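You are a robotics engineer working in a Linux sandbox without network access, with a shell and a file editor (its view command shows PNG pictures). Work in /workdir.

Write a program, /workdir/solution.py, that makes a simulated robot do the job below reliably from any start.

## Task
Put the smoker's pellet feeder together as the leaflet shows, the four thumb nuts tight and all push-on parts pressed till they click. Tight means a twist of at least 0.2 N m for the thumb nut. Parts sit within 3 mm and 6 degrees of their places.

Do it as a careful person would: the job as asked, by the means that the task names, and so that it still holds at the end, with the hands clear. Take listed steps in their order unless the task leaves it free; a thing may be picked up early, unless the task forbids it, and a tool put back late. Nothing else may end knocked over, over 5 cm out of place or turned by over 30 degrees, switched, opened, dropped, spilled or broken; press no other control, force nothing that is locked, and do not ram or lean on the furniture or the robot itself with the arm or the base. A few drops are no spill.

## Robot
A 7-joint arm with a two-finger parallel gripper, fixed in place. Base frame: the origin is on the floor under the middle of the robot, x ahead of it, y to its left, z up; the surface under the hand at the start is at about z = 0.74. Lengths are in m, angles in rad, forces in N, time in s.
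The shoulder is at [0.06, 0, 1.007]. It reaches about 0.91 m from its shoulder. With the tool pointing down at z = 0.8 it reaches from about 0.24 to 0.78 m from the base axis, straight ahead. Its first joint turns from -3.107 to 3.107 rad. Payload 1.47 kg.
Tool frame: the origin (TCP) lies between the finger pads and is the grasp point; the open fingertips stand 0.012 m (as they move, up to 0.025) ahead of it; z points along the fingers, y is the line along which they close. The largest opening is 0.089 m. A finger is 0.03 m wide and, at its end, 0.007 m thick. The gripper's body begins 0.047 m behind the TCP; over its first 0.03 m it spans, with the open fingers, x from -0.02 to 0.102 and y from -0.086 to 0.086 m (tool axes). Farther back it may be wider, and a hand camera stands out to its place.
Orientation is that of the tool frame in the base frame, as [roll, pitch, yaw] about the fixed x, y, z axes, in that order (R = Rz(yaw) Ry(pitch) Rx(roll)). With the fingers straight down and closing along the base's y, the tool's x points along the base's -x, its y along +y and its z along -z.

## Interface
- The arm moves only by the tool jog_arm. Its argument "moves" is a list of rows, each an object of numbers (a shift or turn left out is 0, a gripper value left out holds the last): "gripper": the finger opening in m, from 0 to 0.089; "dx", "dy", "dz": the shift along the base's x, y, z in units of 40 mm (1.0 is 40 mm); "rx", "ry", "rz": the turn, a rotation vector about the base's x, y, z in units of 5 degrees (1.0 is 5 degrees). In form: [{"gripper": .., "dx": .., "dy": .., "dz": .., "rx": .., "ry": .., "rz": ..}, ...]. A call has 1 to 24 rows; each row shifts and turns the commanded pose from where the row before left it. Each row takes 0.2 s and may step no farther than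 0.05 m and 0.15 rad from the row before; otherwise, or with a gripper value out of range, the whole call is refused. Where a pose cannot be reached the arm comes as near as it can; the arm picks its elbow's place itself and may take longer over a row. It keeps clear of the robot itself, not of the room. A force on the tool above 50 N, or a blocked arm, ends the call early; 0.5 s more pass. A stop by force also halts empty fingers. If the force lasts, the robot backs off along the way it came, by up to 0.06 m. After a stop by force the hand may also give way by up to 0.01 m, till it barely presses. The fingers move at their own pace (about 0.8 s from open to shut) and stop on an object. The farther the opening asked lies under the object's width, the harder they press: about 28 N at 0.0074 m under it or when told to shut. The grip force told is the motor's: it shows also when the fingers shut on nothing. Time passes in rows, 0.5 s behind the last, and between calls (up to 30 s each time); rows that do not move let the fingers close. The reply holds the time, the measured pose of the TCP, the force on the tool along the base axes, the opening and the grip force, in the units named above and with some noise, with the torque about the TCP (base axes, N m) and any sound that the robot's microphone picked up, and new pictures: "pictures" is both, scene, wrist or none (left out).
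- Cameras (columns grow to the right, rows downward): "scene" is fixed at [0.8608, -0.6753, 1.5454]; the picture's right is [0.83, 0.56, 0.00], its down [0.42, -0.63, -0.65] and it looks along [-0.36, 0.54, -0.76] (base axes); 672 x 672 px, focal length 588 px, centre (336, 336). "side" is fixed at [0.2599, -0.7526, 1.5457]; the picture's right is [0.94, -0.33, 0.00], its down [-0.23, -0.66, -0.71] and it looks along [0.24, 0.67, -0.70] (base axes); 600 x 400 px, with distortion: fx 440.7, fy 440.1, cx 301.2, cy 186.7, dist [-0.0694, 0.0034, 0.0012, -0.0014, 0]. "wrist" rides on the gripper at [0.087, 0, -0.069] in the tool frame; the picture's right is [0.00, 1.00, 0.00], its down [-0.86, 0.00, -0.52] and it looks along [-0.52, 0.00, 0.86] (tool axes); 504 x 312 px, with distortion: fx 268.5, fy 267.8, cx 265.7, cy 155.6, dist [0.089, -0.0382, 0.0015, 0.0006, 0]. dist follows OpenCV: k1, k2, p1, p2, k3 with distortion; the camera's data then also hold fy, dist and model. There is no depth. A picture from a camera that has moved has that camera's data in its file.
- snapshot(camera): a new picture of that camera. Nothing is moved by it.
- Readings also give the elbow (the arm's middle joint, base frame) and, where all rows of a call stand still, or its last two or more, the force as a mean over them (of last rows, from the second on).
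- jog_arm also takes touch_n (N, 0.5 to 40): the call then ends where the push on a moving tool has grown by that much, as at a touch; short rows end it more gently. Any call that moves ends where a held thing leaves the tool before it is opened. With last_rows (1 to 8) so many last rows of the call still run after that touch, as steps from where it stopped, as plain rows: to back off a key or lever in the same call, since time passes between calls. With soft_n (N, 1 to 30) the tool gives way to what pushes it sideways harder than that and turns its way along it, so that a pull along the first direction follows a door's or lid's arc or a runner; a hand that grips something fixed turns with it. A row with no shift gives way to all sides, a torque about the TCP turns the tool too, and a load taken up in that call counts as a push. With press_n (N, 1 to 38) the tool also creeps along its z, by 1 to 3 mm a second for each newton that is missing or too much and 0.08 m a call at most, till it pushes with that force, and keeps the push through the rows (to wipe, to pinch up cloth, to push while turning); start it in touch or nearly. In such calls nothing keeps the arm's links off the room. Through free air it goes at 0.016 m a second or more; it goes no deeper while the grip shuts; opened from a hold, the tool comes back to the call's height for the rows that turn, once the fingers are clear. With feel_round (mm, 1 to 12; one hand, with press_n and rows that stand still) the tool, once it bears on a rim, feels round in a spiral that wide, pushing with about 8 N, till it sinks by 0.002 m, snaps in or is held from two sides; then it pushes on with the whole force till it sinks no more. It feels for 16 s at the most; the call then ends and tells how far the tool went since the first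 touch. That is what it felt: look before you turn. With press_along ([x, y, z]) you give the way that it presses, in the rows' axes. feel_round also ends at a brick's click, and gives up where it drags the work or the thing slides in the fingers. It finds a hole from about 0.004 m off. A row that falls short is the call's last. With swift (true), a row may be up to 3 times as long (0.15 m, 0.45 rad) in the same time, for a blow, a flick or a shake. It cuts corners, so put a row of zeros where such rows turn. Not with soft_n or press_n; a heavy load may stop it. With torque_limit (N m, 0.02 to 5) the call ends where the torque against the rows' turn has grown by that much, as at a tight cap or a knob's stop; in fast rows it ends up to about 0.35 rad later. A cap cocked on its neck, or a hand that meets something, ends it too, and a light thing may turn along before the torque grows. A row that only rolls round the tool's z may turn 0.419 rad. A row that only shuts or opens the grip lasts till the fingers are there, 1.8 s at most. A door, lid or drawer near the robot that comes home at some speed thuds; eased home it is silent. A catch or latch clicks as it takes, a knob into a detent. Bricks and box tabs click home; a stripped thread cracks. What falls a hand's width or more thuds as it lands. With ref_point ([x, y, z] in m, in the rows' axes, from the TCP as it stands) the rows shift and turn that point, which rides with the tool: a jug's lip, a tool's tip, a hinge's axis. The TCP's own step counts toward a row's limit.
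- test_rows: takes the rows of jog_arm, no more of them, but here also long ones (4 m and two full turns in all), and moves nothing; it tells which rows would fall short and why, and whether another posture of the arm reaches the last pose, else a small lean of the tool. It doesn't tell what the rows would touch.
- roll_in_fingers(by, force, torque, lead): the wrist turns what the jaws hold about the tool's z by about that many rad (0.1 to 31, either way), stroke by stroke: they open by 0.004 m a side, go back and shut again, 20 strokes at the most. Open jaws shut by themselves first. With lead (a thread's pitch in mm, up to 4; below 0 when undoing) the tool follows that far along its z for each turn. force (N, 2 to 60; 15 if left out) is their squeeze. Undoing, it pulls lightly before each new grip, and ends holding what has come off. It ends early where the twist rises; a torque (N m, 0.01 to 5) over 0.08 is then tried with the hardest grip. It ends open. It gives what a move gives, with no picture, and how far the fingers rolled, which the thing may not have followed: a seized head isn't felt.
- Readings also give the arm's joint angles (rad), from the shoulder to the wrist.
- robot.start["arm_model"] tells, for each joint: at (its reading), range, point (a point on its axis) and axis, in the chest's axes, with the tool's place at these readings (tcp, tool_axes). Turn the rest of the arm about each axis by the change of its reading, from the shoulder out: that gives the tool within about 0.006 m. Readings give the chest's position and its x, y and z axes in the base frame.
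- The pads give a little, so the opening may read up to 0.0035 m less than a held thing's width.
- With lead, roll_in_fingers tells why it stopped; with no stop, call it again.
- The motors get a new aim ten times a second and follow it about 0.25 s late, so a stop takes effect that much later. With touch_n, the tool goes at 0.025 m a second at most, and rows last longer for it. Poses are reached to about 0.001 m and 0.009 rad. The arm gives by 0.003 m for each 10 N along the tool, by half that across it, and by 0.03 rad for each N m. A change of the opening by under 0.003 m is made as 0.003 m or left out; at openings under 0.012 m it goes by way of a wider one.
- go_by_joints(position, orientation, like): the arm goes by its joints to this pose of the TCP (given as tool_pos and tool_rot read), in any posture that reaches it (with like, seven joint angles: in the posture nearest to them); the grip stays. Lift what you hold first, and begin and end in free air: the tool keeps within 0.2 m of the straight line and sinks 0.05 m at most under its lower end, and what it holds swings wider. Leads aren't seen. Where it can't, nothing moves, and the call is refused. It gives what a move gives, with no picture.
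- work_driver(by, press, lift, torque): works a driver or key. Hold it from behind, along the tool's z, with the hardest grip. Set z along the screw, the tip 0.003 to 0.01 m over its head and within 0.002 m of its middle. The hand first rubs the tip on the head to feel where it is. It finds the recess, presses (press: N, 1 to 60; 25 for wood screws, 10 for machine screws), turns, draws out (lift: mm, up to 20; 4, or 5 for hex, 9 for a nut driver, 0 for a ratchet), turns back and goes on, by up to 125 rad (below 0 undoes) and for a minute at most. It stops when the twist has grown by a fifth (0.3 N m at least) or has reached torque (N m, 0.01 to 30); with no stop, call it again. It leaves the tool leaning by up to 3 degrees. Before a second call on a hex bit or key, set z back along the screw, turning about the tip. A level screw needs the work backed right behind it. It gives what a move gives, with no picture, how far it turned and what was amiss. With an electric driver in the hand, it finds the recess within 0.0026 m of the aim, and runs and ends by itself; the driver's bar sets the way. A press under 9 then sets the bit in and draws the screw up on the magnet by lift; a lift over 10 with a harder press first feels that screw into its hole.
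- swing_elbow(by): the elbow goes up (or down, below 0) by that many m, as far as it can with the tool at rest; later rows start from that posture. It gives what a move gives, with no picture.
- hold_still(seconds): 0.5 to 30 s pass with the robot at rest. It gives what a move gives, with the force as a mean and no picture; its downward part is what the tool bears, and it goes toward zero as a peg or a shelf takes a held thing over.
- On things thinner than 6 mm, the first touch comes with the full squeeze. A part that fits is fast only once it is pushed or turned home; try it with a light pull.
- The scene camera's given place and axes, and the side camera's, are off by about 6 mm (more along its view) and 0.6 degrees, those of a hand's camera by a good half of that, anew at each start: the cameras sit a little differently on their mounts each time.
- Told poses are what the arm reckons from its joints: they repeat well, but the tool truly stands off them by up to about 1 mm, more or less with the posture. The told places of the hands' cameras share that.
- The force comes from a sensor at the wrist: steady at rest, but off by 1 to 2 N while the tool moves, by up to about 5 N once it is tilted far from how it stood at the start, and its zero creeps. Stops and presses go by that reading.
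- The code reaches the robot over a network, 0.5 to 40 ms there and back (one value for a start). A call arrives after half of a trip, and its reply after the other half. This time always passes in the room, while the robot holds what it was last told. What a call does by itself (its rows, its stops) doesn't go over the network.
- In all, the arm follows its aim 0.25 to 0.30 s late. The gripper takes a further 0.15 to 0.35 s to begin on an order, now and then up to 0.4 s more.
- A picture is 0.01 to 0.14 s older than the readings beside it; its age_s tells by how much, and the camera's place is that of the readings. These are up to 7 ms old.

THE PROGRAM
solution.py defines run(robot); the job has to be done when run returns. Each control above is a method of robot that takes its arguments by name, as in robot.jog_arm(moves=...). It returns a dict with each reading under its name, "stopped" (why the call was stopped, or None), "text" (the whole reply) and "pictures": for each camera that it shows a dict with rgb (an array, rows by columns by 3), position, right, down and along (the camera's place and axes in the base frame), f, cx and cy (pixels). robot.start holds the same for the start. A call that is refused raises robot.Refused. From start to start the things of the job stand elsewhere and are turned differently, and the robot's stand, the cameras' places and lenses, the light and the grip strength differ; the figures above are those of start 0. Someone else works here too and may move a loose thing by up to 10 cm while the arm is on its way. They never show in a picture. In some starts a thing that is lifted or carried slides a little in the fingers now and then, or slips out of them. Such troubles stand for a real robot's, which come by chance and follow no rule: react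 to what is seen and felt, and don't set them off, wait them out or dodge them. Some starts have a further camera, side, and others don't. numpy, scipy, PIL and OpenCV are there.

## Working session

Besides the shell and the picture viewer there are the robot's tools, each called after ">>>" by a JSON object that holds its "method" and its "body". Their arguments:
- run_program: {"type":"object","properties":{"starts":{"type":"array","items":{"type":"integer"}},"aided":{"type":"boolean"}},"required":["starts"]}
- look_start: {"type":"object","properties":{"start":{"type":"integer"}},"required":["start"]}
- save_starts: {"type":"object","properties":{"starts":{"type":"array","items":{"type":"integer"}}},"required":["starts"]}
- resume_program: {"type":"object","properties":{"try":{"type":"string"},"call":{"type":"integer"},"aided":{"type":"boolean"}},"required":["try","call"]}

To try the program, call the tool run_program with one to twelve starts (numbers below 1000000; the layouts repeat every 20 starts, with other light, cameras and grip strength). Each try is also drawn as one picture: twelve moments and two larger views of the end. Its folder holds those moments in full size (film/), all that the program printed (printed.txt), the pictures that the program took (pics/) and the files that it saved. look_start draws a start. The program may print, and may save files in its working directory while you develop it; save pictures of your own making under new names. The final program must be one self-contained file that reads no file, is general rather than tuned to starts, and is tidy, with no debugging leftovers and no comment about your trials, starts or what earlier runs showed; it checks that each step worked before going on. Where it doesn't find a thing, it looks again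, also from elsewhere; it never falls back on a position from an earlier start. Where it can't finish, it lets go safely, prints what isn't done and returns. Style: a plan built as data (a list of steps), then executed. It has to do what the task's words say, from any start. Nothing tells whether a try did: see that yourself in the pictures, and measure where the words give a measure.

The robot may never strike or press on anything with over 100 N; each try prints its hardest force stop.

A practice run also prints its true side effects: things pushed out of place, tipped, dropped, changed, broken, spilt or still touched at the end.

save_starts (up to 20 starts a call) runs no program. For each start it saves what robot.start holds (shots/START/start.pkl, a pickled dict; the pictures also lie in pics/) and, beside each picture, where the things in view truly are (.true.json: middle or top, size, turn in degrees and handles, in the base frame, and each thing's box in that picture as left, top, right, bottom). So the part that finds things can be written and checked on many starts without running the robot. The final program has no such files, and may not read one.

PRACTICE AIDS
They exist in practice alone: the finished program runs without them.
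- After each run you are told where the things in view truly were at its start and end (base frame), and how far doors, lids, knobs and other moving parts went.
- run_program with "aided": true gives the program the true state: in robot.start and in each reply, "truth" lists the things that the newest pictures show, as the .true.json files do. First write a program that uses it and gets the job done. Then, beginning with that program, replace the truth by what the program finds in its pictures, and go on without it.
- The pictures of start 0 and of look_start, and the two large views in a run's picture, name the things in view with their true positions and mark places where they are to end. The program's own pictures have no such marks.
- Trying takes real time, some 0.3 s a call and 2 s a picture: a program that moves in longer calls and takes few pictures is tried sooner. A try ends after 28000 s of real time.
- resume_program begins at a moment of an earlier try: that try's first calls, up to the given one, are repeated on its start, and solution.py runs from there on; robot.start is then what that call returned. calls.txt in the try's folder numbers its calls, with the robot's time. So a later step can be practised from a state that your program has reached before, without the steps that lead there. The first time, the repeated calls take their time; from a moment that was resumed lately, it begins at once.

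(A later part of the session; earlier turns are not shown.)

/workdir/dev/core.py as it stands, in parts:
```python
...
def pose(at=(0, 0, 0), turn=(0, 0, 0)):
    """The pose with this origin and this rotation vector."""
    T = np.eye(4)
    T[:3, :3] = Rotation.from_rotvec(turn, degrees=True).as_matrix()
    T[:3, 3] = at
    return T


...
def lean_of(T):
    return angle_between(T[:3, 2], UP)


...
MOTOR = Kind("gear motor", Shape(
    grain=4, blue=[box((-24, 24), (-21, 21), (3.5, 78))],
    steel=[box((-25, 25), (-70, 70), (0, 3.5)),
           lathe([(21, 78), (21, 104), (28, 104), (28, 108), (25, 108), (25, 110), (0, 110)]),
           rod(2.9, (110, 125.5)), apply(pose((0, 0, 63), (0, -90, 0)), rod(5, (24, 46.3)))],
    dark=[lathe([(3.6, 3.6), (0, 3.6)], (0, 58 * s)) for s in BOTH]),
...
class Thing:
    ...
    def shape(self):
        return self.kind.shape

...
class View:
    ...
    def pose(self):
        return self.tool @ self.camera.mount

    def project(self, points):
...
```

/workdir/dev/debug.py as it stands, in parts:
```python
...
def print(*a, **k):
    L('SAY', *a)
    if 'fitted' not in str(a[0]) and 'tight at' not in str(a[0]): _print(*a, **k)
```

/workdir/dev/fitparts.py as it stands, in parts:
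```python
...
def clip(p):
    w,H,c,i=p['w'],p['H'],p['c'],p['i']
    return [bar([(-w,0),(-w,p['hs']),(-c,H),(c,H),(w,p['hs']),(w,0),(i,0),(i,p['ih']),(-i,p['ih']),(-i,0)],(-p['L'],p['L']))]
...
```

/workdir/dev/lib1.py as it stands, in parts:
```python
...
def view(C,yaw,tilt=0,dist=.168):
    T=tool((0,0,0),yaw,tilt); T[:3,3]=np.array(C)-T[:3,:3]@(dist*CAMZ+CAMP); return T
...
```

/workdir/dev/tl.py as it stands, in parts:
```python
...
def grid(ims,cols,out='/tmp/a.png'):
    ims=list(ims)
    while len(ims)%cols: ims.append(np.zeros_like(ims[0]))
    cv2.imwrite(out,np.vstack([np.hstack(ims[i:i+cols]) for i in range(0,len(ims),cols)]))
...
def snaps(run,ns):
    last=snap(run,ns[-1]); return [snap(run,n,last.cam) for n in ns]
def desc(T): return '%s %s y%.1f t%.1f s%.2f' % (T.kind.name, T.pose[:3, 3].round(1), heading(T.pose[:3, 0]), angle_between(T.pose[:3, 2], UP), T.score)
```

>>> {"method": "run_program", "body": {"starts": [94,96,97,98,99,100,101,102,103,104,105,106]}}

```text
start 94: the program ran to its end; ended at 1300 s after 600 calls; force stops 0; side effects: none; picture: runs/031_start94/film.png
truly, at the start (base frame, m): fire pot middle [0.397, 0.16, 0.761], turned -123.0 degrees; burn grate middle [0.599, 0.231, 0.769], turned -68.0 degrees; auger middle [0.715, -0.021, 0.769], turned -107.0 degrees; trough cover middle [0.711, 0.196, 0.759], turned -85.0 degrees; feed throat middle [0.583, 0.43, 0.766], turned -124.0 degrees; finger guard middle [0.477, 0.323, 0.757], turned -73.0 degrees; gear motor middle [0.72, -0.235, 0.803], turned -88.0 degrees; igniter middle [0.591, -0.401, 0.779], turned -72.0 degrees; bearing cap middle [0.714, -0.153, 0.749], turned -113.0 degrees; coupling clip middle [0.427, -0.145, 0.75], turned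 -65.0 degrees; cooling fan middle [0.51, -0.251, 0.75], turned -125.0 degrees; fan cowl middle [0.818, -0.34, 0.756], turned -124.0 degrees; thumb nut middle [0.463, -0.411, 0.771], turned -72.0 degrees; thumb nut middle [0.481, -0.468, 0.771], turned -72.0 degrees; thumb nut middle [0.52, -0.393, 0.771], turned -72.0 degrees; thumb nut middle [0.538, -0.45, 0.771], turned -72.0 degrees
truly, at the end (base frame, m): fire pot middle [0.57, 0.128, 0.77], turned -74.0 degrees; burn grate middle [0.571, 0.128, 0.781], turned -90.0 degrees; auger middle [0.57, 0.005, 0.812], turned -89.0 degrees; trough cover middle [0.571, 0.018, 0.827], turned -90.0 degrees; feed throat middle [0.571, -0.014, 0.861], turned -173.0 degrees; finger guard middle [0.57, -0.014, 0.888], turned -90.0 degrees; gear motor middle [0.571, -0.118, 0.812], turned -90.0 degrees; igniter middle [0.624, 0.152, 0.78], turned -15.0 degrees; bearing cap middle [0.57, -0.052, 0.827], turned -90.0 degrees; coupling clip middle [0.571, -0.081, 0.814], turned -90.0 degrees; cooling fan middle [0.571, -0.128, 0.872], turned -89.0 degrees; fan cowl middle [0.571, -0.128, 0.873], turned -149.0 degrees; thumb nut middle [0.534, 0.058, 0.83], turned -46.0 degrees; thumb nut middle [0.628, -0.128, 0.772], turned -55.0 degrees; thumb nut middle [0.606, 0.058, 0.83], turned -47.0 degrees; thumb nut middle [0.512, -0.128, 0.772], turned -93.0 degrees
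trouble at call 122 it slipped out of the fingers

start 96: the program ran to its end; ended at 1236 s after 563 calls; force stops 0; side effects: none; picture: runs/031_start96/film.png
truly, at the start (base frame, m): fire pot middle [0.573, 0.229, 0.761], turned -78.0 degrees; burn grate middle [0.451, 0.33, 0.769], turned -59.0 degrees; auger middle [0.741, 0.019, 0.769], turned -91.0 degrees; trough cover middle [0.707, 0.269, 0.759], turned -100.0 degrees; feed throat middle [0.609, 0.445, 0.766], turned -91.0 degrees; finger guard middle [0.568, 0.351, 0.757], turned -116.0 degrees; gear motor middle [0.694, -0.234, 0.803], turned -93.0 degrees; igniter middle [0.621, -0.391, 0.779], turned -79.0 degrees; bearing cap middle [0.715, -0.122, 0.749], turned -68.0 degrees; coupling clip middle [0.398, -0.227, 0.75], turned -103.0 degrees; cooling fan middle [0.53, -0.241, 0.75], turned -63.0 degrees; fan cowl middle [0.842, -0.305, 0.756], turned -58.0 degrees; thumb nut middle [0.492, -0.387, 0.771], turned -79.0 degrees; thumb nut middle [0.504, -0.445, 0.771], turned -79.0 degrees; thumb nut middle [0.551, -0.375, 0.771], turned -79.0 degrees; thumb nut middle [0.563, -0.434, 0.771], turned -79.0 degrees
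truly, at the end (base frame, m): fire pot middle [0.57, 0.128, 0.77], turned -65.0 degrees; burn grate middle [0.571, 0.128, 0.781], turned -90.0 degrees; auger middle [0.57, 0.005, 0.812], turned -90.0 degrees; trough cover middle [0.571, 0.018, 0.827], turned -90.0 degrees; feed throat middle [0.571, -0.014, 0.861], turned -134.0 degrees; finger guard middle [0.571, -0.014, 0.888], turned -150.0 degrees; gear motor middle [0.569, -0.118, 0.812], turned -90.0 degrees; igniter middle [0.624, 0.152, 0.78], turned -19.0 degrees; bearing cap middle [0.57, -0.052, 0.827], turned -90.0 degrees; coupling clip middle [0.569, -0.081, 0.814], turned -90.0 degrees; cooling fan middle [0.569, -0.128, 0.872], turned -30.0 degrees; fan cowl middle [0.569, -0.128, 0.873], turned -30.0 degrees; thumb nut middle [0.512, -0.128, 0.772], turned -172.0 degrees; thumb nut middle [0.628, -0.128, 0.772], turned -55.0 degrees; thumb nut middle [0.606, 0.058, 0.83], turned -65.0 degrees; thumb nut middle [0.534, 0.058, 0.83], turned -62.0 degrees

start 97: the program ran to its end; ended at 1248 s after 566 calls; force stops 0; side effects: none; picture: runs/031_start97/film.png
truly, at the start (base frame, m): fire pot middle [0.44, 0.238, 0.761], turned -122.0 degrees; burn grate middle [0.528, 0.29, 0.769], turned -96.0 degrees; auger middle [0.758, 0.049, 0.769], turned -85.0 degrees; trough cover middle [0.755, 0.261, 0.759], turned -91.0 degrees; feed throat middle [0.801, 0.377, 0.766], turned -113.0 degrees; finger guard middle [0.613, 0.324, 0.757], turned -63.0 degrees; gear motor middle [0.68, -0.25, 0.803], turned -82.0 degrees; igniter middle [0.586, -0.432, 0.779], turned -101.0 degrees; bearing cap middle [0.691, -0.124, 0.749], turned -104.0 degrees; coupling clip middle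 [0.407, -0.207, 0.75], turned -122.0 degrees; cooling fan middle [0.547, -0.275, 0.75], turned -70.0 degrees; fan cowl middle [0.736, -0.396, 0.756], turned -124.0 degrees; thumb nut middle [0.469, -0.378, 0.771], turned -101.0 degrees; thumb nut middle [0.458, -0.437, 0.771], turned -101.0 degrees; thumb nut middle [0.528, -0.39, 0.771], turned -101.0 degrees; thumb nut middle [0.517, -0.449, 0.771], turned -101.0 degrees
truly, at the end (base frame, m): fire pot middle [0.57, 0.128, 0.77], turned -90.0 degrees; burn grate middle [0.571, 0.128, 0.781], turned -90.0 degrees; auger middle [0.57, 0.006, 0.812], turned -90.0 degrees; trough cover middle [0.571, 0.018, 0.827], turned -90.0 degrees; feed throat middle [0.571, -0.014, 0.861], turned -152.0 degrees; finger guard middle [0.572, -0.014, 0.888], turned -90.0 degrees; gear motor middle [0.571, -0.118, 0.812], turned -90.0 degrees; igniter middle [0.624, 0.152, 0.78], turned -51.0 degrees; bearing cap middle [0.57, -0.052, 0.827], turned -90.0 degrees; coupling clip middle [0.57, -0.081, 0.814], turned -89.0 degrees; cooling fan middle [0.571, -0.128, 0.872], turned -30.0 degrees; fan cowl middle [0.571, -0.128, 0.873], turned -89.0 degrees; thumb nut middle [0.513, -0.128, 0.772], turned -139.0 degrees; thumb nut middle [0.606, 0.058, 0.83], turned -56.0 degrees; thumb nut middle [0.629, -0.128, 0.772], turned -104.0 degrees; thumb nut middle [0.534, 0.058, 0.83], turned -66.0 degrees

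start 98: the program ran to its end; ended at 1680 s after 748 calls; force stops 0; side effects: none; picture: runs/031_start98/film.png
truly, at the start (base frame, m): fire pot middle [0.385, 0.233, 0.761], turned -61.0 degrees; burn grate middle [0.438, 0.322, 0.769], turned -101.0 degrees; auger middle [0.71, -0.002, 0.769], turned -108.0 degrees; trough cover middle [0.712, 0.229, 0.759], turned -94.0 degrees; feed throat middle [0.769, 0.392, 0.766], turned -107.0 degrees; finger guard middle [0.541, 0.24, 0.757], turned -62.0 degrees; gear motor middle [0.692, -0.241, 0.803], turned -95.0 degrees; igniter middle [0.614, -0.382, 0.779], turned -64.0 degrees; bearing cap middle [0.69, -0.149, 0.749], turned -92.0 degrees; coupling clip middle [0.389, -0.229, 0.75], turned -104.0 degrees; cooling fan middle [0.522, -0.217, 0.75], turned -103.0 degrees; fan cowl middle [0.725, -0.361, 0.756], turned -94.0 degrees; thumb nut middle [0.489, -0.411, 0.771], turned -64.0 degrees; thumb nut middle [0.516, -0.465, 0.771], turned -64.0 degrees; thumb nut middle [0.543, -0.384, 0.771], turned -64.0 degrees; thumb nut middle [0.569, -0.438, 0.771], turned -64.0 degrees
truly, at the end (base frame, m): fire pot middle [0.57, 0.127, 0.77], turned -65.0 degrees; burn grate middle [0.571, 0.127, 0.781], turned -135.0 degrees; auger middle [0.57, 0.005, 0.812], turned -90.0 degrees; trough cover middle [0.57, 0.018, 0.827], turned -90.0 degrees; feed throat middle [0.57, -0.013, 0.861], turned -136.0 degrees; finger guard middle [0.57, -0.013, 0.888], turned -91.0 degrees; gear motor middle [0.57, -0.119, 0.812], turned -90.0 degrees; igniter middle [0.624, 0.152, 0.78], turned -22.0 degrees; bearing cap middle [0.57, -0.052, 0.827], turned -89.0 degrees; coupling clip middle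 [0.57, -0.082, 0.814], turned -90.0 degrees; cooling fan middle [0.57, -0.129, 0.872], turned -90.0 degrees; fan cowl middle [0.57, -0.129, 0.873], turned -90.0 degrees; thumb nut middle [0.606, 0.058, 0.83], turned 44.0 degrees; thumb nut middle [0.534, 0.058, 0.83], turned -56.0 degrees; thumb nut middle [0.628, -0.128, 0.772], turned -60.0 degrees; thumb nut middle [0.512, -0.128, 0.772], turned -175.0 degrees
trouble at call 255 it slipped out of the fingers
trouble at call 316 a move was refused: it found no way there; nothing moved
trouble at call 485 it slipped out of the fingers
trouble at call 487 the arm was stopped on its way
trouble at call 664 it slipped out of the fingers

start 99: the program ran to its end; ended at 1381 s after 604 calls; force stops 0; side effects: none; picture: runs/031_start99/film.png
truly, at the start (base frame, m): fire pot middle [0.464, 0.235, 0.761], turned -122.0 degrees; burn grate middle [0.55, 0.383, 0.769], turned -97.0 degrees; auger middle [0.724, 0.007, 0.769], turned -103.0 degrees; trough cover middle [0.733, 0.267, 0.759], turned -74.0 degrees; feed throat middle [0.634, 0.423, 0.766], turned -110.0 degrees; finger guard middle [0.605, 0.273, 0.757], turned -74.0 degrees; gear motor middle [0.68, -0.24, 0.803], turned -85.0 degrees; igniter middle [0.629, -0.429, 0.779], turned -103.0 degrees; bearing cap middle [0.735, -0.128, 0.749], turned -72.0 degrees; coupling clip middle [0.422, -0.159, 0.75], turned -81.0 degrees; cooling fan middle [0.553, -0.276, 0.75], turned -86.0 degrees; fan cowl middle [0.795, -0.365, 0.756], turned -75.0 degrees; thumb nut middle [0.514, -0.372, 0.771], turned -103.0 degrees; thumb nut middle [0.501, -0.43, 0.771], turned -103.0 degrees; thumb nut middle [0.573, -0.385, 0.771],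 turned -103.0 degrees; thumb nut middle [0.559, -0.444, 0.771], turned -103.0 degrees
truly, at the end (base frame, m): fire pot middle [0.57, 0.127, 0.77], turned -88.0 degrees; burn grate middle [0.571, 0.126, 0.781], turned -135.0 degrees; auger middle [0.57, 0.006, 0.812], turned -90.0 degrees; trough cover middle [0.571, 0.018, 0.827], turned -90.0 degrees; feed throat middle [0.571, -0.015, 0.861], turned -150.0 degrees; finger guard middle [0.571, -0.015, 0.888], turned -89.0 degrees; gear motor middle [0.571, -0.119, 0.812], turned -90.0 degrees; igniter middle [0.624, 0.152, 0.78], turned -60.0 degrees; bearing cap middle [0.57, -0.052, 0.827], turned -90.0 degrees; coupling clip middle [0.571, -0.082, 0.814], turned -90.0 degrees; cooling fan middle [0.571, -0.129, 0.872], turned -88.0 degrees; fan cowl middle [0.571, -0.129, 0.873], turned -90.0 degrees; thumb nut middle [0.606, 0.058, 0.83], turned -72.0 degrees; thumb nut middle [0.628, -0.128, 0.772], turned -97.0 degrees; thumb nut middle [0.512, -0.128, 0.772], turned -140.0 degrees; thumb nut middle [0.534, 0.058, 0.83], turned -67.0 degrees
trouble at call 571 it isn't seen to sit in its seat

start 100: the program ran to its end; ended at 1296 s after 582 calls; force stops 0; side effects: none; picture: runs/031_start100/film.png
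truly, at the start (base frame, m): fire pot middle [0.485, 0.23, 0.761], turned -118.0 degrees; burn grate middle [0.488, 0.314, 0.769], turned -87.0 degrees; auger middle [0.707, 0.037, 0.769], turned -105.0 degrees; trough cover middle [0.716, 0.232, 0.759], turned -97.0 degrees; feed throat middle [0.568, 0.418, 0.766], turned -64.0 degrees; finger guard middle [0.589, 0.28, 0.757], turned -79.0 degrees; gear motor middle [0.7, -0.241, 0.803], turned -94.0 degrees; igniter middle [0.559, -0.394, 0.779], turned -94.0 degrees; bearing cap middle [0.717, -0.141, 0.749], turned -103.0 degrees; coupling clip middle [0.374, -0.221, 0.75], turned -127.0 degrees; cooling fan middle [0.541, -0.253, 0.75], turned -89.0 degrees; fan cowl middle [0.75, -0.387, 0.756], turned -104.0 degrees; thumb nut middle [0.436, -0.355, 0.771], turned -94.0 degrees; thumb nut middle [0.432, -0.415, 0.771], turned -94.0 degrees; thumb nut middle [0.496, -0.359, 0.771], turned -94.0 degrees; thumb nut middle [0.492, -0.419, 0.771], turned -94.0 degrees
truly, at the end (base frame, m): fire pot middle [0.571, 0.128, 0.77], turned -92.0 degrees; burn grate middle [0.572, 0.127, 0.781], turned -135.0 degrees; auger middle [0.57, 0.005, 0.812], turned -90.0 degrees; trough cover middle [0.57, 0.017, 0.827], turned -90.0 degrees; feed throat middle [0.57, -0.015, 0.861], turned -110.0 degrees; finger guard middle [0.57, -0.016, 0.888], turned -90.0 degrees; gear motor middle [0.571, -0.119, 0.812], turned -90.0 degrees; igniter middle [0.624, 0.152, 0.78], turned -41.0 degrees; bearing cap middle [0.57, -0.052, 0.827], turned -91.0 degrees; coupling clip middle [0.571, -0.081, 0.814], turned -90.0 degrees; cooling fan middle [0.571, -0.128, 0.872], turned -90.0 degrees; fan cowl middle [0.571, -0.128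, 0.873], turned -90.0 degrees; thumb nut middle [0.628, -0.128, 0.772], turned -78.0 degrees; thumb nut middle [0.606, 0.058, 0.83], turned -62.0 degrees; thumb nut middle [0.534, 0.058, 0.83], turned -62.0 degrees; thumb nut middle [0.512, -0.128, 0.772], turned -109.0 degrees
trouble at call 135 it isn't where it was

start 101: the program ran to its end; ended at 1711 s after 749 calls; force stops 0; side effects: none; picture: runs/031_start101/film.png
truly, at the start (base frame, m): fire pot middle [0.547, 0.231, 0.761], turned -86.0 degrees; burn grate middle [0.447, 0.268, 0.769], turned -97.0 degrees; auger middle [0.719, -0.012, 0.769], turned -90.0 degrees; trough cover middle [0.705, 0.271, 0.759], turned -96.0 degrees; feed throat middle [0.811, 0.36, 0.766], turned -79.0 degrees; finger guard middle [0.583, 0.343, 0.757], turned -101.0 degrees; gear motor middle [0.7, -0.238, 0.803], turned -87.0 degrees; igniter middle [0.62, -0.359, 0.779], turned -89.0 degrees; bearing cap middle [0.711, -0.165, 0.749], turned -92.0 degrees; coupling clip middle [0.452, -0.197, 0.75], turned -78.0 degrees; cooling fan middle [0.439, -0.128, 0.75], turned -51.0 degrees; fan cowl middle [0.831, -0.308, 0.756], turned -57.0 degrees; thumb nut middle [0.495, -0.332, 0.771], turned -89.0 degrees; thumb nut middle [0.496, -0.392, 0.771], turned -89.0 degrees; thumb nut middle [0.555, -0.33, 0.771], turned -89.0 degrees; thumb nut middle [0.556, -0.39, 0.771], turned -89.0 degrees
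truly, at the end (base frame, m): fire pot middle [0.57, 0.127, 0.77], turned -44.0 degrees; burn grate middle [0.572, 0.127, 0.781], turned -136.0 degrees; auger middle [0.57, 0.005, 0.812], turned -90.0 degrees; trough cover middle [0.57, 0.017, 0.827], turned -90.0 degrees; feed throat middle [0.57, -0.015, 0.861], turned -114.0 degrees; finger guard middle [0.57, -0.014, 0.888], turned -150.0 degrees; gear motor middle [0.571, -0.118, 0.812], turned -90.0 degrees; igniter middle [0.624, 0.152, 0.78], turned -35.0 degrees; bearing cap middle [0.57, -0.052, 0.827], turned 90.0 degrees; coupling clip middle [0.571, -0.081, 0.814], turned -90.0 degrees; cooling fan middle [0.571, -0.128, 0.872], turned -31.0 degrees; fan cowl middle [0.571, -0.128, 0.873], turned -30.0 degrees; thumb nut middle [0.512, -0.128, 0.772], turned -107.0 degrees; thumb nut middle [0.606, 0.058, 0.83], turned -51.0 degrees; thumb nut middle [0.628, -0.128, 0.772], turned -81.0 degrees; thumb nut middle [0.534, 0.058, 0.83], turned -69.0 degrees
trouble at call 50 it slipped out of the fingers
trouble at call 175 it slipped out of the fingers
trouble at call 211 the hand can't get at it
trouble at call 225 it slipped out of the fingers

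start 102: the program ran to its end; ended at 1478 s after 669 calls; force stops 0; side effects: none; picture: runs/031_start102/film.png
truly, at the start (base frame, m): fire pot middle [0.492, 0.224, 0.761], turned -81.0 degrees; burn grate middle [0.459, 0.333, 0.769], turned -66.0 degrees; auger middle [0.738, -0.001, 0.769], turned -88.0 degrees; trough cover middle [0.704, 0.253, 0.759], turned -93.0 degrees; feed throat middle [0.679, 0.434, 0.766], turned -102.0 degrees; finger guard middle [0.602, 0.291, 0.757], turned -85.0 degrees; gear motor middle [0.697, -0.253, 0.803], turned -88.0 degrees; igniter middle [0.513, -0.411, 0.779], turned -118.0 degrees; bearing cap middle [0.688, -0.126, 0.749], turned -91.0 degrees; coupling clip middle [0.404, -0.14, 0.75], turned -106.0 degrees; cooling fan middle [0.508, -0.218, 0.75], turned -75.0 degrees; fan cowl middle [0.843, -0.315, 0.756], turned -92.0 degrees; thumb nut middle [0.417, -0.325, 0.771], turned -118.0 degrees; thumb nut middle [0.388, -0.378, 0.771], turned -118.0 degrees; thumb nut middle [0.47, -0.354, 0.771], turned -118.0 degrees; thumb nut middle [0.441, -0.407, 0.771], turned -118.0 degrees
truly, at the end (base frame, m): fire pot middle [0.569, 0.128, 0.77], turned -92.0 degrees; burn grate middle [0.57, 0.128, 0.781], turned -90.0 degrees; auger middle [0.57, 0.006, 0.812], turned -90.0 degrees; trough cover middle [0.57, 0.018, 0.827], turned -90.0 degrees; feed throat middle [0.571, -0.014, 0.861], turned -137.0 degrees; finger guard middle [0.571, -0.015, 0.888], turned -90.0 degrees; gear motor middle [0.57, -0.119, 0.812], turned -90.0 degrees; igniter middle [0.624, 0.152, 0.78], turned -66.0 degrees; bearing cap middle [0.57, -0.052, 0.827], turned -90.0 degrees; coupling clip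 middle [0.57, -0.081, 0.814], turned -90.0 degrees; cooling fan middle [0.571, -0.128, 0.872], turned -90.0 degrees; fan cowl middle [0.571, -0.128, 0.873], turned -90.0 degrees; thumb nut middle [0.628, -0.128, 0.772], turned -110.0 degrees; thumb nut middle [0.512, -0.128, 0.772], turned -32.0 degrees; thumb nut middle [0.534, 0.058, 0.83], turned -91.0 degrees; thumb nut middle [0.606, 0.058, 0.83], turned -89.0 degrees
trouble at call 50 it slipped out of the fingers
trouble at call 108 it slipped out of the fingers
trouble at call 355 it slipped out of the fingers
trouble at call 381 a move was refused: it found no way there; nothing moved

start 103: the program ran to its end; ended at 1313 s after 584 calls; force stops 0; side effects: none; picture: runs/031_start103/film.png
truly, at the start (base frame, m): fire pot middle [0.509, 0.258, 0.761], turned -61.0 degrees; burn grate middle [0.444, 0.373, 0.769], turned -84.0 degrees; auger middle [0.684, -0.02, 0.769], turned -91.0 degrees; trough cover middle [0.717, 0.167, 0.759], turned -82.0 degrees; feed throat middle [0.778, 0.375, 0.766], turned -78.0 degrees; finger guard middle [0.604, 0.226, 0.757], turned -62.0 degrees; gear motor middle [0.709, -0.248, 0.803], turned -91.0 degrees; igniter middle [0.6, -0.424, 0.779], turned -107.0 degrees; bearing cap middle [0.748, -0.047, 0.749], turned -81.0 degrees; coupling clip middle [0.447, -0.15, 0.75], turned -93.0 degrees; cooling fan middle [0.529, -0.242, 0.75], turned -101.0 degrees; fan cowl middle [0.845, -0.266, 0.756], turned -105.0 degrees; thumb nut middle [0.489, -0.359, 0.771], turned -107.0 degrees; thumb nut middle [0.472, -0.417, 0.771], turned -107.0 degrees; thumb nut middle [0.546, -0.376, 0.771], turned -107.0 degrees; thumb nut middle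 [0.529, -0.434, 0.771], turned -107.0 degrees
truly, at the end (base frame, m): fire pot middle [0.57, 0.127, 0.77], turned -16.0 degrees; burn grate middle [0.571, 0.127, 0.781], turned -135.0 degrees; auger middle [0.57, 0.005, 0.812], turned -90.0 degrees; trough cover middle [0.57, 0.018, 0.827], turned -90.0 degrees; feed throat middle [0.57, -0.013, 0.861], turned -100.0 degrees; finger guard middle [0.57, -0.013, 0.888], turned -91.0 degrees; gear motor middle [0.57, -0.118, 0.812], turned -90.0 degrees; igniter middle [0.624, 0.152, 0.78], turned -52.0 degrees; bearing cap middle [0.57, -0.052, 0.827], turned -90.0 degrees; coupling clip middle [0.57, -0.081, 0.814], turned 91.0 degrees; cooling fan middle [0.57, -0.128, 0.872], turned -89.0 degrees; fan cowl middle [0.57, -0.128, 0.873], turned -89.0 degrees; thumb nut middle [0.534, 0.058, 0.83], turned -68.0 degrees; thumb nut middle [0.606, 0.058, 0.83], turned -72.0 degrees; thumb nut middle [0.628, -0.128, 0.772], turned -101.0 degrees; thumb nut middle [0.512, -0.128, 0.772], turned -179.0 degrees
trouble at call 97 the fingers didn't close on it rightly

start 104: the program ran to its end; ended at 3697 s after 1077 calls; force stops 0; side effects: none; picture: runs/031_start104/film.png
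truly, at the start (base frame, m): fire pot middle [0.497, 0.262, 0.761], turned -130.0 degrees; burn grate middle [0.433, 0.371, 0.769], turned -115.0 degrees; auger middle [0.758, 0.05, 0.769], turned -88.0 degrees; trough cover middle [0.778, 0.263, 0.759], turned -98.0 degrees; feed throat middle [0.594, 0.419, 0.766], turned -68.0 degrees; finger guard middle [0.63, 0.323, 0.757], turned -105.0 degrees; gear motor middle [0.682, -0.239, 0.803], turned -82.0 degrees; igniter middle [0.613, -0.384, 0.779], turned -88.0 degrees; bearing cap middle [0.716, -0.108, 0.749], turned -88.0 degrees; coupling clip middle [0.402, -0.2, 0.75], turned -59.0 degrees; cooling fan middle [0.555, -0.253, 0.75], turned -113.0 degrees; fan cowl middle [0.721, -0.387, 0.756], turned -118.0 degrees; thumb nut middle [0.487, -0.357, 0.771], turned -88.0 degrees; thumb nut middle [0.489, -0.417, 0.771], turned -88.0 degrees; thumb nut middle [0.547, -0.355, 0.771], turned -88.0 degrees; thumb nut middle [0.549, -0.415, 0.771], turned -88.0 degrees
truly, at the end (base frame, m): fire pot middle [0.571, 0.128, 0.77], turned -103.0 degrees; burn grate middle [0.572, 0.128, 0.781], turned -135.0 degrees; auger middle [0.57, 0.006, 0.812], turned -90.0 degrees; trough cover middle [0.57, 0.018, 0.827], turned -90.0 degrees; feed throat middle [0.594, 0.419, 0.766], turned -68.0 degrees; finger guard middle [0.63, 0.323, 0.757], turned -105.0 degrees; gear motor middle [0.572, -0.107, 0.803], turned -83.0 degrees; igniter middle [0.624, 0.152, 0.78], turned -38.0 degrees; bearing cap middle [0.57, -0.052, 0.827], turned -90.0 degrees; coupling clip middle [0.402, -0.2, 0.75], turned -59.0 degrees; cooling fan middle [0.555, -0.253, 0.75], turned -113.0 degrees; fan cowl middle [0.721, -0.387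, 0.756], turned -118.0 degrees; thumb nut middle [0.487, -0.357, 0.771], turned -88.0 degrees; thumb nut middle [0.534, 0.058, 0.83], turned -58.0 degrees; thumb nut middle [0.547, -0.355, 0.771], turned -88.0 degrees; thumb nut middle [0.606, 0.058, 0.83], turned -57.0 degrees
trouble at call 60 it slipped out of the fingers
trouble at call 340 it slipped out of the fingers
trouble at call 404 the arm was stopped on its way
trouble at call 501 it isn't to be seen
trouble at call 579 it isn't to be seen
trouble at call 678 it isn't to be seen
trouble at call 774 it isn't to be seen
trouble at call 863 it isn't to be seen
trouble at call 936 it isn't to be seen
trouble at call 1012 it isn't to be seen
trouble at call 1077 it isn't to be seen
gear motor: it isn't to be seen
not done: gear motor, thumb nut, thumb nut, coupling clip, cooling fan, fan cowl, feed throat, finger guard

start 105: the program ran to its end; ended at 1291 s after 591 calls; force stops 0; side effects: none; picture: runs/031_start105/film.png
truly, at the start (base frame, m): fire pot middle [0.413, 0.147, 0.761], turned -68.0 degrees; burn grate middle [0.446, 0.255, 0.769], turned -113.0 degrees; auger middle [0.705, 0.06, 0.769], turned -85.0 degrees; trough cover middle [0.731, 0.271, 0.759], turned -99.0 degrees; feed throat middle [0.6, 0.408, 0.766], turned -107.0 degrees; finger guard middle [0.574, 0.227, 0.757], turned -83.0 degrees; gear motor middle [0.698, -0.255, 0.803], turned -88.0 degrees; igniter middle [0.569, -0.393, 0.779], turned -89.0 degrees; bearing cap middle [0.74, -0.089, 0.749], turned -58.0 degrees; coupling clip middle [0.454, -0.245, 0.75], turned -54.0 degrees; cooling fan middle [0.583, -0.256, 0.75], turned -100.0 degrees; fan cowl middle [0.704, -0.385, 0.756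], turned -71.0 degrees; thumb nut middle [0.443, -0.364, 0.771], turned -89.0 degrees; thumb nut middle [0.444, -0.424, 0.771], turned -89.0 degrees; thumb nut middle [0.503, -0.364, 0.771], turned -89.0 degrees; thumb nut middle [0.504, -0.424, 0.771], turned -89.0 degrees
truly, at the end (base frame, m): fire pot middle [0.57, 0.127, 0.77], turned -24.0 degrees; burn grate middle [0.571, 0.127, 0.781], turned -136.0 degrees; auger middle [0.57, 0.005, 0.812], turned -90.0 degrees; trough cover middle [0.57, 0.018, 0.827], turned -90.0 degrees; feed throat middle [0.571, -0.014, 0.861], turned -152.0 degrees; finger guard middle [0.571, -0.014, 0.888], turned -90.0 degrees; gear motor middle [0.571, -0.119, 0.812], turned -91.0 degrees; igniter middle [0.624, 0.152, 0.78], turned -26.0 degrees; bearing cap middle [0.57, -0.052, 0.827], turned -88.0 degrees; coupling clip middle [0.571, -0.081, 0.814], turned -90.0 degrees; cooling fan middle [0.571, -0.128, 0.872], turned -91.0 degrees; fan cowl middle [0.571, -0.128, 0.873], turned -33.0 degrees; thumb nut middle [0.512, -0.128, 0.772], turned -117.0 degrees; thumb nut middle [0.606, 0.058, 0.83], turned -51.0 degrees; thumb nut middle [0.628, -0.128, 0.772], turned -85.0 degrees; thumb nut middle [0.534, 0.058, 0.83], turned -56.0 degrees
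trouble at call 75 a move was refused: it found no way there; nothing moved
trouble at call 471 it isn't where it was

start 106: the program ran to its end; ended at 1217 s after 556 calls; force stops 0; side effects: none; picture: runs/031_start106/film.png
truly, at the start (base frame, m): fire pot middle [0.438, 0.215, 0.761], turned -72.0 degrees; burn grate middle [0.525, 0.377, 0.769], turned -78.0 degrees; auger middle [0.713, -0.001, 0.769], turned -95.0 degrees; trough cover middle [0.701, 0.248, 0.759], turned -92.0 degrees; feed throat middle [0.615, 0.395, 0.766], turned -117.0 degrees; finger guard middle [0.535, 0.227, 0.757], turned -124.0 degrees; gear motor middle [0.675, -0.242, 0.803], turned -92.0 degrees; igniter middle [0.611, -0.395, 0.779], turned -76.0 degrees; bearing cap middle [0.698, -0.14, 0.749], turned -66.0 degrees; coupling clip middle [0.429, -0.131, 0.75], turned -94.0 degrees; cooling fan middle [0.497, -0.275, 0.75], turned -107.0 degrees; fan cowl middle [0.745, -0.352, 0.756], turned -116.0 degrees; thumb nut middle [0.482, -0.396, 0.771], turned -76.0 degrees; thumb nut middle [0.497, -0.454, 0.771], turned -76.0 degrees; thumb nut middle [0.541, -0.381, 0.771], turned -76.0 degrees; thumb nut middle [0.555, -0.44, 0.771], turned -76.0 degrees
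truly, at the end (base frame, m): fire pot middle [0.57, 0.128, 0.77], turned -32.0 degrees; burn grate middle [0.57, 0.129, 0.781], turned -90.0 degrees; auger middle [0.57, 0.005, 0.812], turned -90.0 degrees; trough cover middle [0.57, 0.017, 0.827], turned -90.0 degrees; feed throat middle [0.571, -0.014, 0.861], turned -154.0 degrees; finger guard middle [0.57, -0.015, 0.888], turned -150.0 degrees; gear motor middle [0.57, -0.119, 0.812], turned -90.0 degrees; igniter middle [0.624, 0.152, 0.78], turned -15.0 degrees; bearing cap middle [0.57, -0.052, 0.827], turned -90.0 degrees; coupling clip middle [0.57, -0.081, 0.814], turned -90.0 degrees; cooling fan middle [0.57, -0.128, 0.872], turned -90.0 degrees; fan cowl middle [0.57, -0.128, 0.873], turned -89.0 degrees; thumb nut middle [0.606, 0.058, 0.83], turned -52.0 degrees; thumb nut middle [0.628, -0.128, 0.772], turned -61.0 degrees; thumb nut middle [0.534, 0.058, 0.83], turned -63.0 degrees; thumb nut middle [0.512, -0.128, 0.772], turned -105.0 degrees
```

```bash
cd /workdir; grep -v "^   #" runs/031_start104/log.txt | grep -v "^  look" | cut -c1-200 | awk '/STEP gear motor/{f=1} f' | head -50; dev/sm 031 | cut -c1-200 | grep -v "isn't to be seen" | head -70
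```

```text
STEP gear motor cpu 203 t 708.0
 seen gear motor [ 682.8 -247.6  740.4] y-82.6 t0.0 s0.81
 seen gear motor [ 683.2 -247.4  740.4] y-82.4 t0.0 s0.74
 approach gear motor [ 683.2 -247.4  740.4] y-82.4 t0.0 s0.76 cost 3.6 True
   feel [ -0.   0. -35.] 5
   shut
 took gear motor [ 683.  -247.4  740.3] y-82.5 t0.0 s0.76 hold [ -0.2    0.2  117.47]
   feel [ 0.  0. 30.] 13
TROUBLE it slipped out of the fingers
 search
 IDENT gear motor [ 563.5 -174.7  765.4] y89.0 t88.4 s0.54 => gear motor [ 562.6 -176.1  763.2] y87.7 t88.7 s0.48 foot 738 cpu 37
 IDENT gear motor [ 567.9 -129.   765.9] y87.8 t0.0 s0.29 => gear motor [ 594.2 -171.7  766.5] y68.9 t82.2 s0.34 foot 738 cpu 38
 IDENT gear motor [ 563.3 -167.8  763.9] y-90.9 t69.9 s0.52 => gear motor [ 563.  -167.8  763.9] y-90.9 t69.9 s0.52 foot 740 cpu 38
 IDENT gear motor [ 567.8 -128.5  765.9] y87.0 t0.0 s0.29 => gear motor [575.3 -95.  748.4] y-105.1 t0.0 s0.32 foot 748 cpu 39
 SEARCH -> gear motor [ 563.  -167.8  763.9] y-90.9 t69.9 s0.52
 seen gear motor [ 564.8 -167.9  763.9] y-90.9 t69.9 s0.52
 seen gear motor [ 579.4 -168.9  763.9] y-88.0 t69.9 s0.48
TROUBLE the arm was stopped on its way
 search
 IDENT gear motor [ 579.2 -166.5  763.9] y-83.6 t69.9 s0.53 => gear motor [ 578.5 -167.3  763.9] y-83.6 t69.9 s0.47 foot 740 cpu 45
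 IDENT gear motor [568.6 -82.4 740.4] y-35.4 t0.0 s0.46 => gear motor [619.7 -31.9 781.4] y178.8 t88.4 s0.36 foot 756 cpu 49
 IDENT gear motor [568.7 -82.3 740.4] y150.2 t0.0 s0.50 => gear motor [ 610.3 -169.5  762.8] y97.8 t83.0 s0.35 foot 738 cpu 49
 IDENT gear motor [568.7 -82.6 740.4] y-151.3 t0.0 s0.50 => gear motor [ 576.6 -167.   764.6] y-81.9 t71.2 s0.45 foot 740 cpu 47
   unwind
 IDENT gear motor [568.7 -82.1 740.4] y150.0 t0.0 s0.47 => gear motor [568.3 -81.8 740.4] y151.0 t0.0 s0.33 foot 740 cpu 44
 IDENT gear motor [ 578.6 -166.1  763.9] y-84.3 t69.9 s0.49 => gear motor [ 578.7 -167.2  763.9] y-83.7 t69.9 s0.49 foot 740 cpu 42
TROUBLE it isn't to be seen
 search
 IDENT gear motor [568.4 -82.1 740.4] y168.3 t0.0 s0.49 => gear motor [ 577.9 -164.5  766.2] y-83.9 t70.5 s0.39 foot 742 cpu 44
   unwind
   unwind
 IDENT gear motor [568.3 -81.4 740.4] y176.1 t0.0 s0.46 => gear motor [621.8 -22.5 783.9] y-43.7 t92.0 s0.36 foot 752 cpu 47
 IDENT gear motor [ 578.6 -166.5  763.9] y-83.5 t69.9 s0.48 => gear motor [ 578.3 -167.4  763.9] y-83.6 t69.9 s0.48 foot 740 cpu 45
TROUBLE it isn't to be seen
 search
 IDENT gear motor [568.8 -82.4 740.4] y-31.9 t0.0 s0.47 => gear motor [ 577.4 -150.   814.6] y-175.3 t91.8 s0.34 foot 744 cpu 48
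 IDENT gear motor [ 579.6 -166.3  763.9] y-83.6 t69.9 s0.53 => gear motor [ 578.8 -167.   763.9] y-83.6 t69.9 s0.49 foot 740 cpu 49
 IDENT gear motor [568.7 -82.3 740.4] y146.3 t0.0 s0.49 => gear motor [568.5 -81.8 740.4] y146.7 t0.0 s0.32 foot 740 cpu 49
 IDENT gear motor [ 578.4 -166.6  763.9] y-83.5 t69.9 s0.50 => gear motor [ 578.3 -167.2  763.9] y-83.6 t69.9 s0.49 foot 740 cpu 45
   unwind
   unwind
 IDENT gear motor [568.8 -81.9 740.4] y145.5 t0.0 s0.47 => gear motor [568.6 -81.8 740.4] y146.2 t0.0 s0.32 foot 740 cpu 49
 IDENT gear motor [ 579.  -166.7  763.9] y-83.5 t69.9 s0.48 => gear motor [ 578.8 -167.2  763.9] y-83.6 t69.9 s0.48 foot 740 cpu 46
TROUBLE it isn't to be seen
 search
   unwind
 IDENT gear motor [568.4 -82.8 740.4] y-4.8 t0.0 s0.48 => gear motor [620.8 -48.7 781.4] y-180.0 t88.4 s0.36 foot 756 cpu 50
 IDENT gear motor [ 579.2 -166.7  763.9] y-83.6 t69.9 s0.53 => gear motor [ 578.4 -165.4  763.1] y-82.0 t66.4 s0.47 foot 740 cpu 45
 IDENT gear motor [568.5 -82.3 740.4] y165.3 t0.0 s0.47 => gear motor [570.  -90.9 749.6] y92.3 t0.0 s0.32 foot 750 cpu 52
 IDENT gear motor [ 577.7 -167.1  763.9] y-83.5 t69.9 s0.51 => gear motor [ 577.7 -167.2  763.9] y-83.6 t69.9 s0.47 foot 740 cpu 48
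start100 g 28 igniter:snap 
    cap L233 it isn't where it was cap:snap T.28 T.28 T.30 T.28 clip:snap(top) fan:snap cowl:snap(top)
start101 g 28 
    pot L80 it slipped out of the fingers igniter:snap cap:thud 
    cap L288 it slipped out of the fingers 
    cap L328 the hand can't get at it 
    motor L353 it slipped out of the fingers 
    motor L390 SLIDE [2.37 0.09 1.67] [-0.17 -0. -0.12] motor:snap T.30 T.27 T.28 T.27 clip:snap(top) FR:fan L1010 fan:snap cowl:snap
start102 g 28 
    pot L80 it slipped out of the fingers igniter:snap grate:thud(top) 
    grate L171 it slipped out of the fingers cap:snap 
    cover L337 SLIDE [-0. 0. 2.82] [ 0. -0. -0.12] T.28 T.29 
    nut L563 it slipped out of the fingers 
    nut L601 a move was refused: it found no way there; nothing moved FR:nut L669 T.27 T.28 clip:snap(top) fan:snap cowl:snap
start103 g 28 igniter:snap 
    grate L163 the fingers didn't close on it rightly FR:cap L299 cap:snap T.27 T.33 T.35 T.33 FR:clip L750 clip:snap fan:snap cowl:snap
start104 g 28 
    pot L92 it slipped out of the fingers 
    igniter L171 SLIDE [ 0. -0. 1.35] [-0. 0. 0.] igniter:snap cap:snap T.27 T.31 
    motor L538 it slipped out of the fingers 
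    motor L610 the arm was stopped on its way 
start105 g 28 
    igniter L123 a move was refused: it found no way there; nothing moved igniter:snap cap:snap T.32 T.32 T.27 T.27 clip:snap(top) 
    fan L736 it isn't where it was fan:snap cowl:snap(top)
start106 g 28 igniter:snap cap:snap T.27 T.34 T.36 T.33 clip:snap fan:snap cowl:snap
start94 g 28 igniter:snap 
    auger L205 it slipped out of the fingers cap:snap 
    cover L324 SLIDE [-0. 0.04 6.2 ] [0. 0. 0.06] T.30 T.28 T.35 T.30 clip:snap(top) fan:snap cowl:snap(top)
start96 g 28 igniter:snap cap:snap T.41 T.33 FR:nut L537 T.27 T.27 clip:snap(top) fan:snap cowl:snap
start97 g 28 igniter:snap cap:snap T.30 T.28 FR:nut L538 T.35 T.32 clip:snap(top) fan:snap cowl:snap(top)
start98 g 28 
    igniter L125 SLIDE [-0.01 0. 1.3 ] [0. 0. 0.] igniter:snap 
    cap L257 SLIDE [0.01 0. 1.3 ] [ 0. -0. 0.58] cap:snap T.27 nut:thud(top) 
    nut L418 it slipped out of the fingers 
    nut L504 a move was refused: it found no way there; nothing moved 
    nut L507 SLIDE [ 2.28 -0.05 1.66] [ 0. -0. 0.] T.29 FR:nut L683 T.29 
    nut L756 it slipped out of the fingers 
    nut L759 the arm was stopped on its way T.35 clip:snap(top) fan:snap cowl:thud(top) 
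    cowl L1020 it slipped out of the fingers cowl:snap
start99 g 28 igniter:snap 
    cap L247 SLIDE [0.01 0. 2.28] [0. 0. 0.3] cap:snap T.32 T.29 FR:nut L546 T.28 T.30 clip:snap(top) FR:fan L762 fan:snap cowl:snap(top) 
    guard L913 it isn't seen to sit in its seat
```

View /workdir/runs/031_start104/film.png

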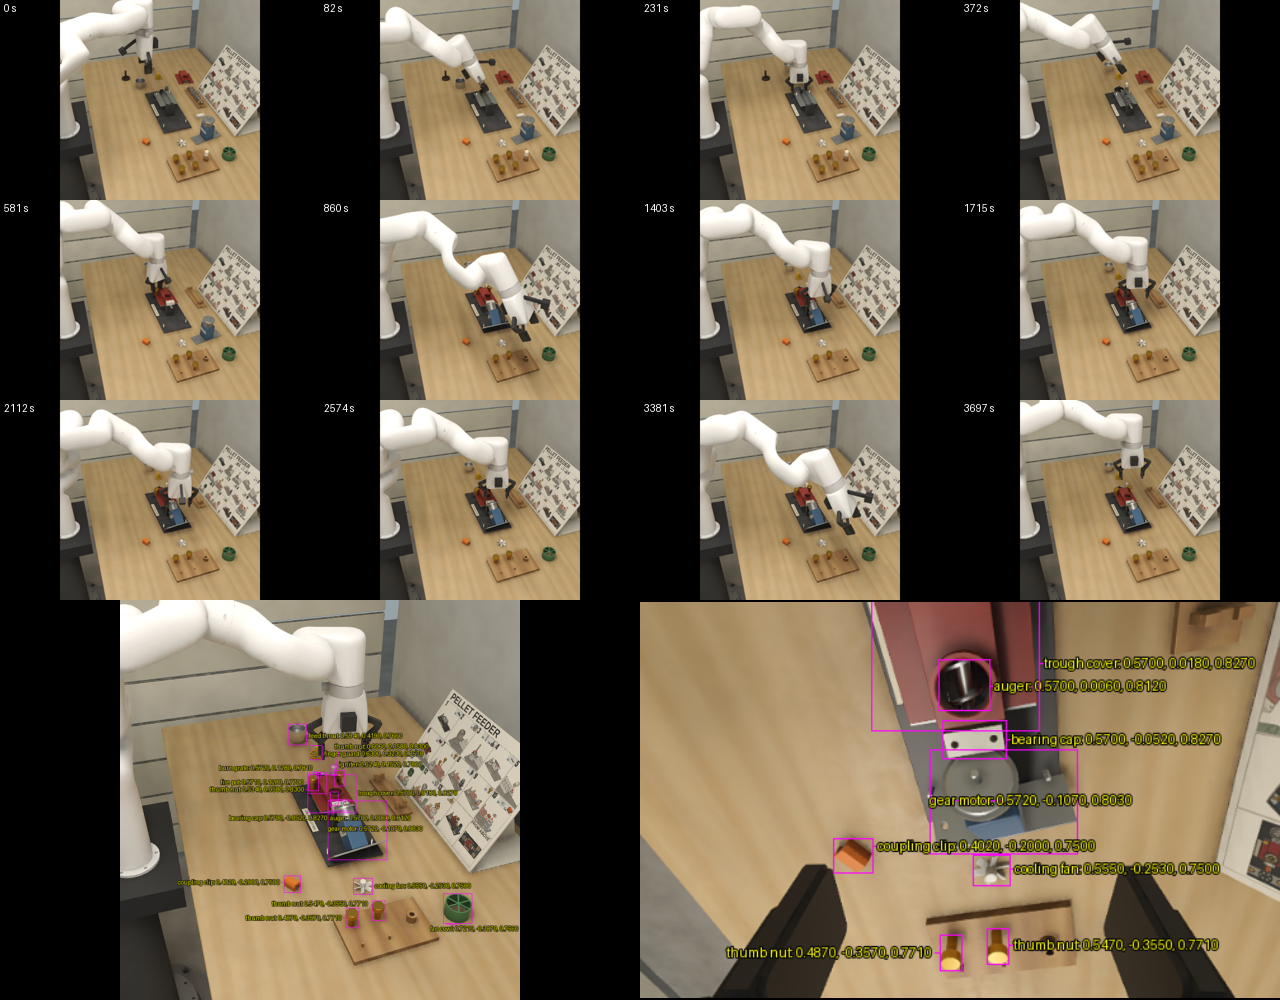

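```bash
cd /workdir && grep -n -B6 "IDENT gear motor" runs/031_start104/log.txt | grep -v "#" | cut -c1-150 | head -26; grep -n "call 404\|#40[0-5] \|#34[0-1] \|#33[7-9] " runs/031_start104/log.txt | cut -c1-220
```

```text
547-  look 88 call 348
549-  look 89 call 350
551-  look 90 call 352
552: IDENT gear motor [ 563.5 -174.7  765.4] y89.0 t88.4 s0.54 => gear motor [ 562.6 -176.1  763.2] y87.7 t88.7 s0.48 foot 738 cpu 37
--
556-  look 91 call 356
559-  look 92 call 359
561-  look 93 call 361
562: IDENT gear motor [ 567.9 -129.   765.9] y87.8 t0.0 s0.29 => gear motor [ 594.2 -171.7  766.5] y68.9 t82.2 s0.34 foot 738 cpu 38
--
586-  look 104 call 385
588-  look 105 call 387
590-  look 106 call 389
591: IDENT gear motor [ 563.3 -167.8  763.9] y-90.9 t69.9 s0.52 => gear motor [ 563.  -167.8  763.9] y-90.9 t69.9 s0.52 foot 740 cpu 38
--
594-  look 107 call 392
596-  look 108 call 394
598-  look 109 call 396
599: IDENT gear motor [ 567.8 -128.5  765.9] y87.0 t0.0 s0.29 => gear motor [575.3 -95.  748.4] y-105.1 t0.0 s0.32 foot 748 cpu 39
--
619-  look 115 call 412
621-  look 116 call 414
623-  look 117 call 416
624: IDENT gear motor [ 579.2 -166.5  763.9] y-83.6 t69.9 s0.53 => gear motor [ 578.5 -167.3  763.9] y-83.6 t69.9 s0.47 foot 740 cpu 45
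--
627-  look 118 call 419
536:   #338 728.7 [ 682.9 -247.3  887.3] y165.1 l0.1 F [0.4, -0.3, -6.1] Mz 0.0 w55.7 g28 j-0.0,0.9,-0.6  
537:   #339 731.2 [ 569.5 -126.1  977.8] y158.2 l0.3 F [0.0, -0.1, 0.1] Mz 0.0 w1.9 g1 j0.4,0.2,-0.8 S9: the held thing left the tool; the commanded pose is now the measur 
540:   #341 734.0 [ 531.5    2.4 1014.1] y180.6 l31.0 F [0.2, -0.1, 0.1] Mz -0.02 w89.0 g0 j0.5,-0.4,-0.5  
605:   #400 1008.9 [ 570.  -100.7  863.3] y89.3 l9.7 F [-4.6, 0.5, 21.2] Mz -0.03 w64.3 g17 j-0.2,0.3,0.1  
606:   #401 1009.8 [ 570.4 -100.5  863.3] y89.3 l9.7 F [-3.0, 0.1, 20.2] Mz -0.06 w64.3 g19 j-0.2,0.3,0.1  
609:   #403 1016.6 [573. -92. 886.] y91.9 l10.4 F [0.5, -0.3, -0.1] Mz 0.0 w54.1 g1 j-0.2,0.2,0.1 S4: the held thing left the tool; the commanded pose is now the measur 
612:   #405 1020.2 [ 532.3    2.8 1014.1] y180.8 l31.2 F [0.2, -0.3, 0.1] Mz 0.0 w89.0 g0 j0.1,-0.4,-0.1  
```

```bash
cd /workdir && cat > dev/t43.py <<'E'
from tl import *
R='031_start104'
ims=[]
for ns in ((104,105,106),(115,116,117)):
    S=snaps(R,ns)
    for s in S:
        t=Thing(MOTOR,pose((572,-107,803))@pose(-MOTOR.shape.middle))
        Rr=85; u=np.clip(s.view.project(t.middle),(Rr,Rr),(504-Rr,312-Rr)).astype(int)
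        im=cv2.resize(s.view.rgb[u[1]-Rr:u[1]+Rr,u[0]-Rr:u[0]+Rr,::-1].astype(np.uint8),(400,400),interpolation=cv2.INTER_CUBIC); ims.append((255*np.clip(im/255*1.2,0,1)**0.75).astype(np.uint8))
grid(ims,3)
print(desc(S[0].part)); print([ (round(lean_of(T)),np.round(T[2,:3],2)) for T in MOTOR.rests])
E
dev/r t43.py; sed -n 598,610p runs/031_start104/log.txt | cut -c1-200
```

```text
gear motor [ 579.4 -168.9  763.9] y-88.0 t69.9 s0.52
[(88, array([-1.  ,  0.  ,  0.03])), (70, array([0.94, 0.  , 0.34])), (0, array([0., 0., 1.]))]
  look 109 call 396
 IDENT gear motor [ 567.8 -128.5  765.9] y87.0 t0.0 s0.29 => gear motor [575.3 -95.  748.4] y-105.1 t0.0 s0.32 foot 748 cpu 39
 SEARCH -> gear motor [ 563.  -167.8  763.9] y-90.9 t69.9 s0.52
   #397 1004.5 [565.6 -91.9 900.1] y89.1 l9.7 F [-0.1, -0.5, -0.2] Mz 0.0 w57.0 g0 j-0.2,0.2,0.1  
   #398 1005.5 [565.7 -91.6 900.4] y89.3 l9.7 F [0.0, -0.4, -0.1] Mz 0.0 w57.0 g0 j-0.2,0.2,0.1  
  look 110 call 399
 seen gear motor [ 564.8 -167.9  763.9] y-90.9 t69.9 s0.52
   #400 1008.9 [ 570.  -100.7  863.3] y89.3 l9.7 F [-4.6, 0.5, 21.2] Mz -0.03 w64.3 g17 j-0.2,0.3,0.1  
   #401 1009.8 [ 570.4 -100.5  863.3] y89.3 l9.7 F [-3.0, 0.1, 20.2] Mz -0.06 w64.3 g19 j-0.2,0.3,0.1  
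  look 111 call 402
 seen gear motor [ 579.4 -168.9  763.9] y-88.0 t69.9 s0.48
   #403 1016.6 [573. -92. 886.] y91.9 l10.4 F [0.5, -0.3, -0.1] Mz 0.0 w54.1 g1 j-0.2,0.2,0.1 S4: the held thing left the tool; the commanded pose is now the measur 
TROUBLE the arm was stopped on its way
```

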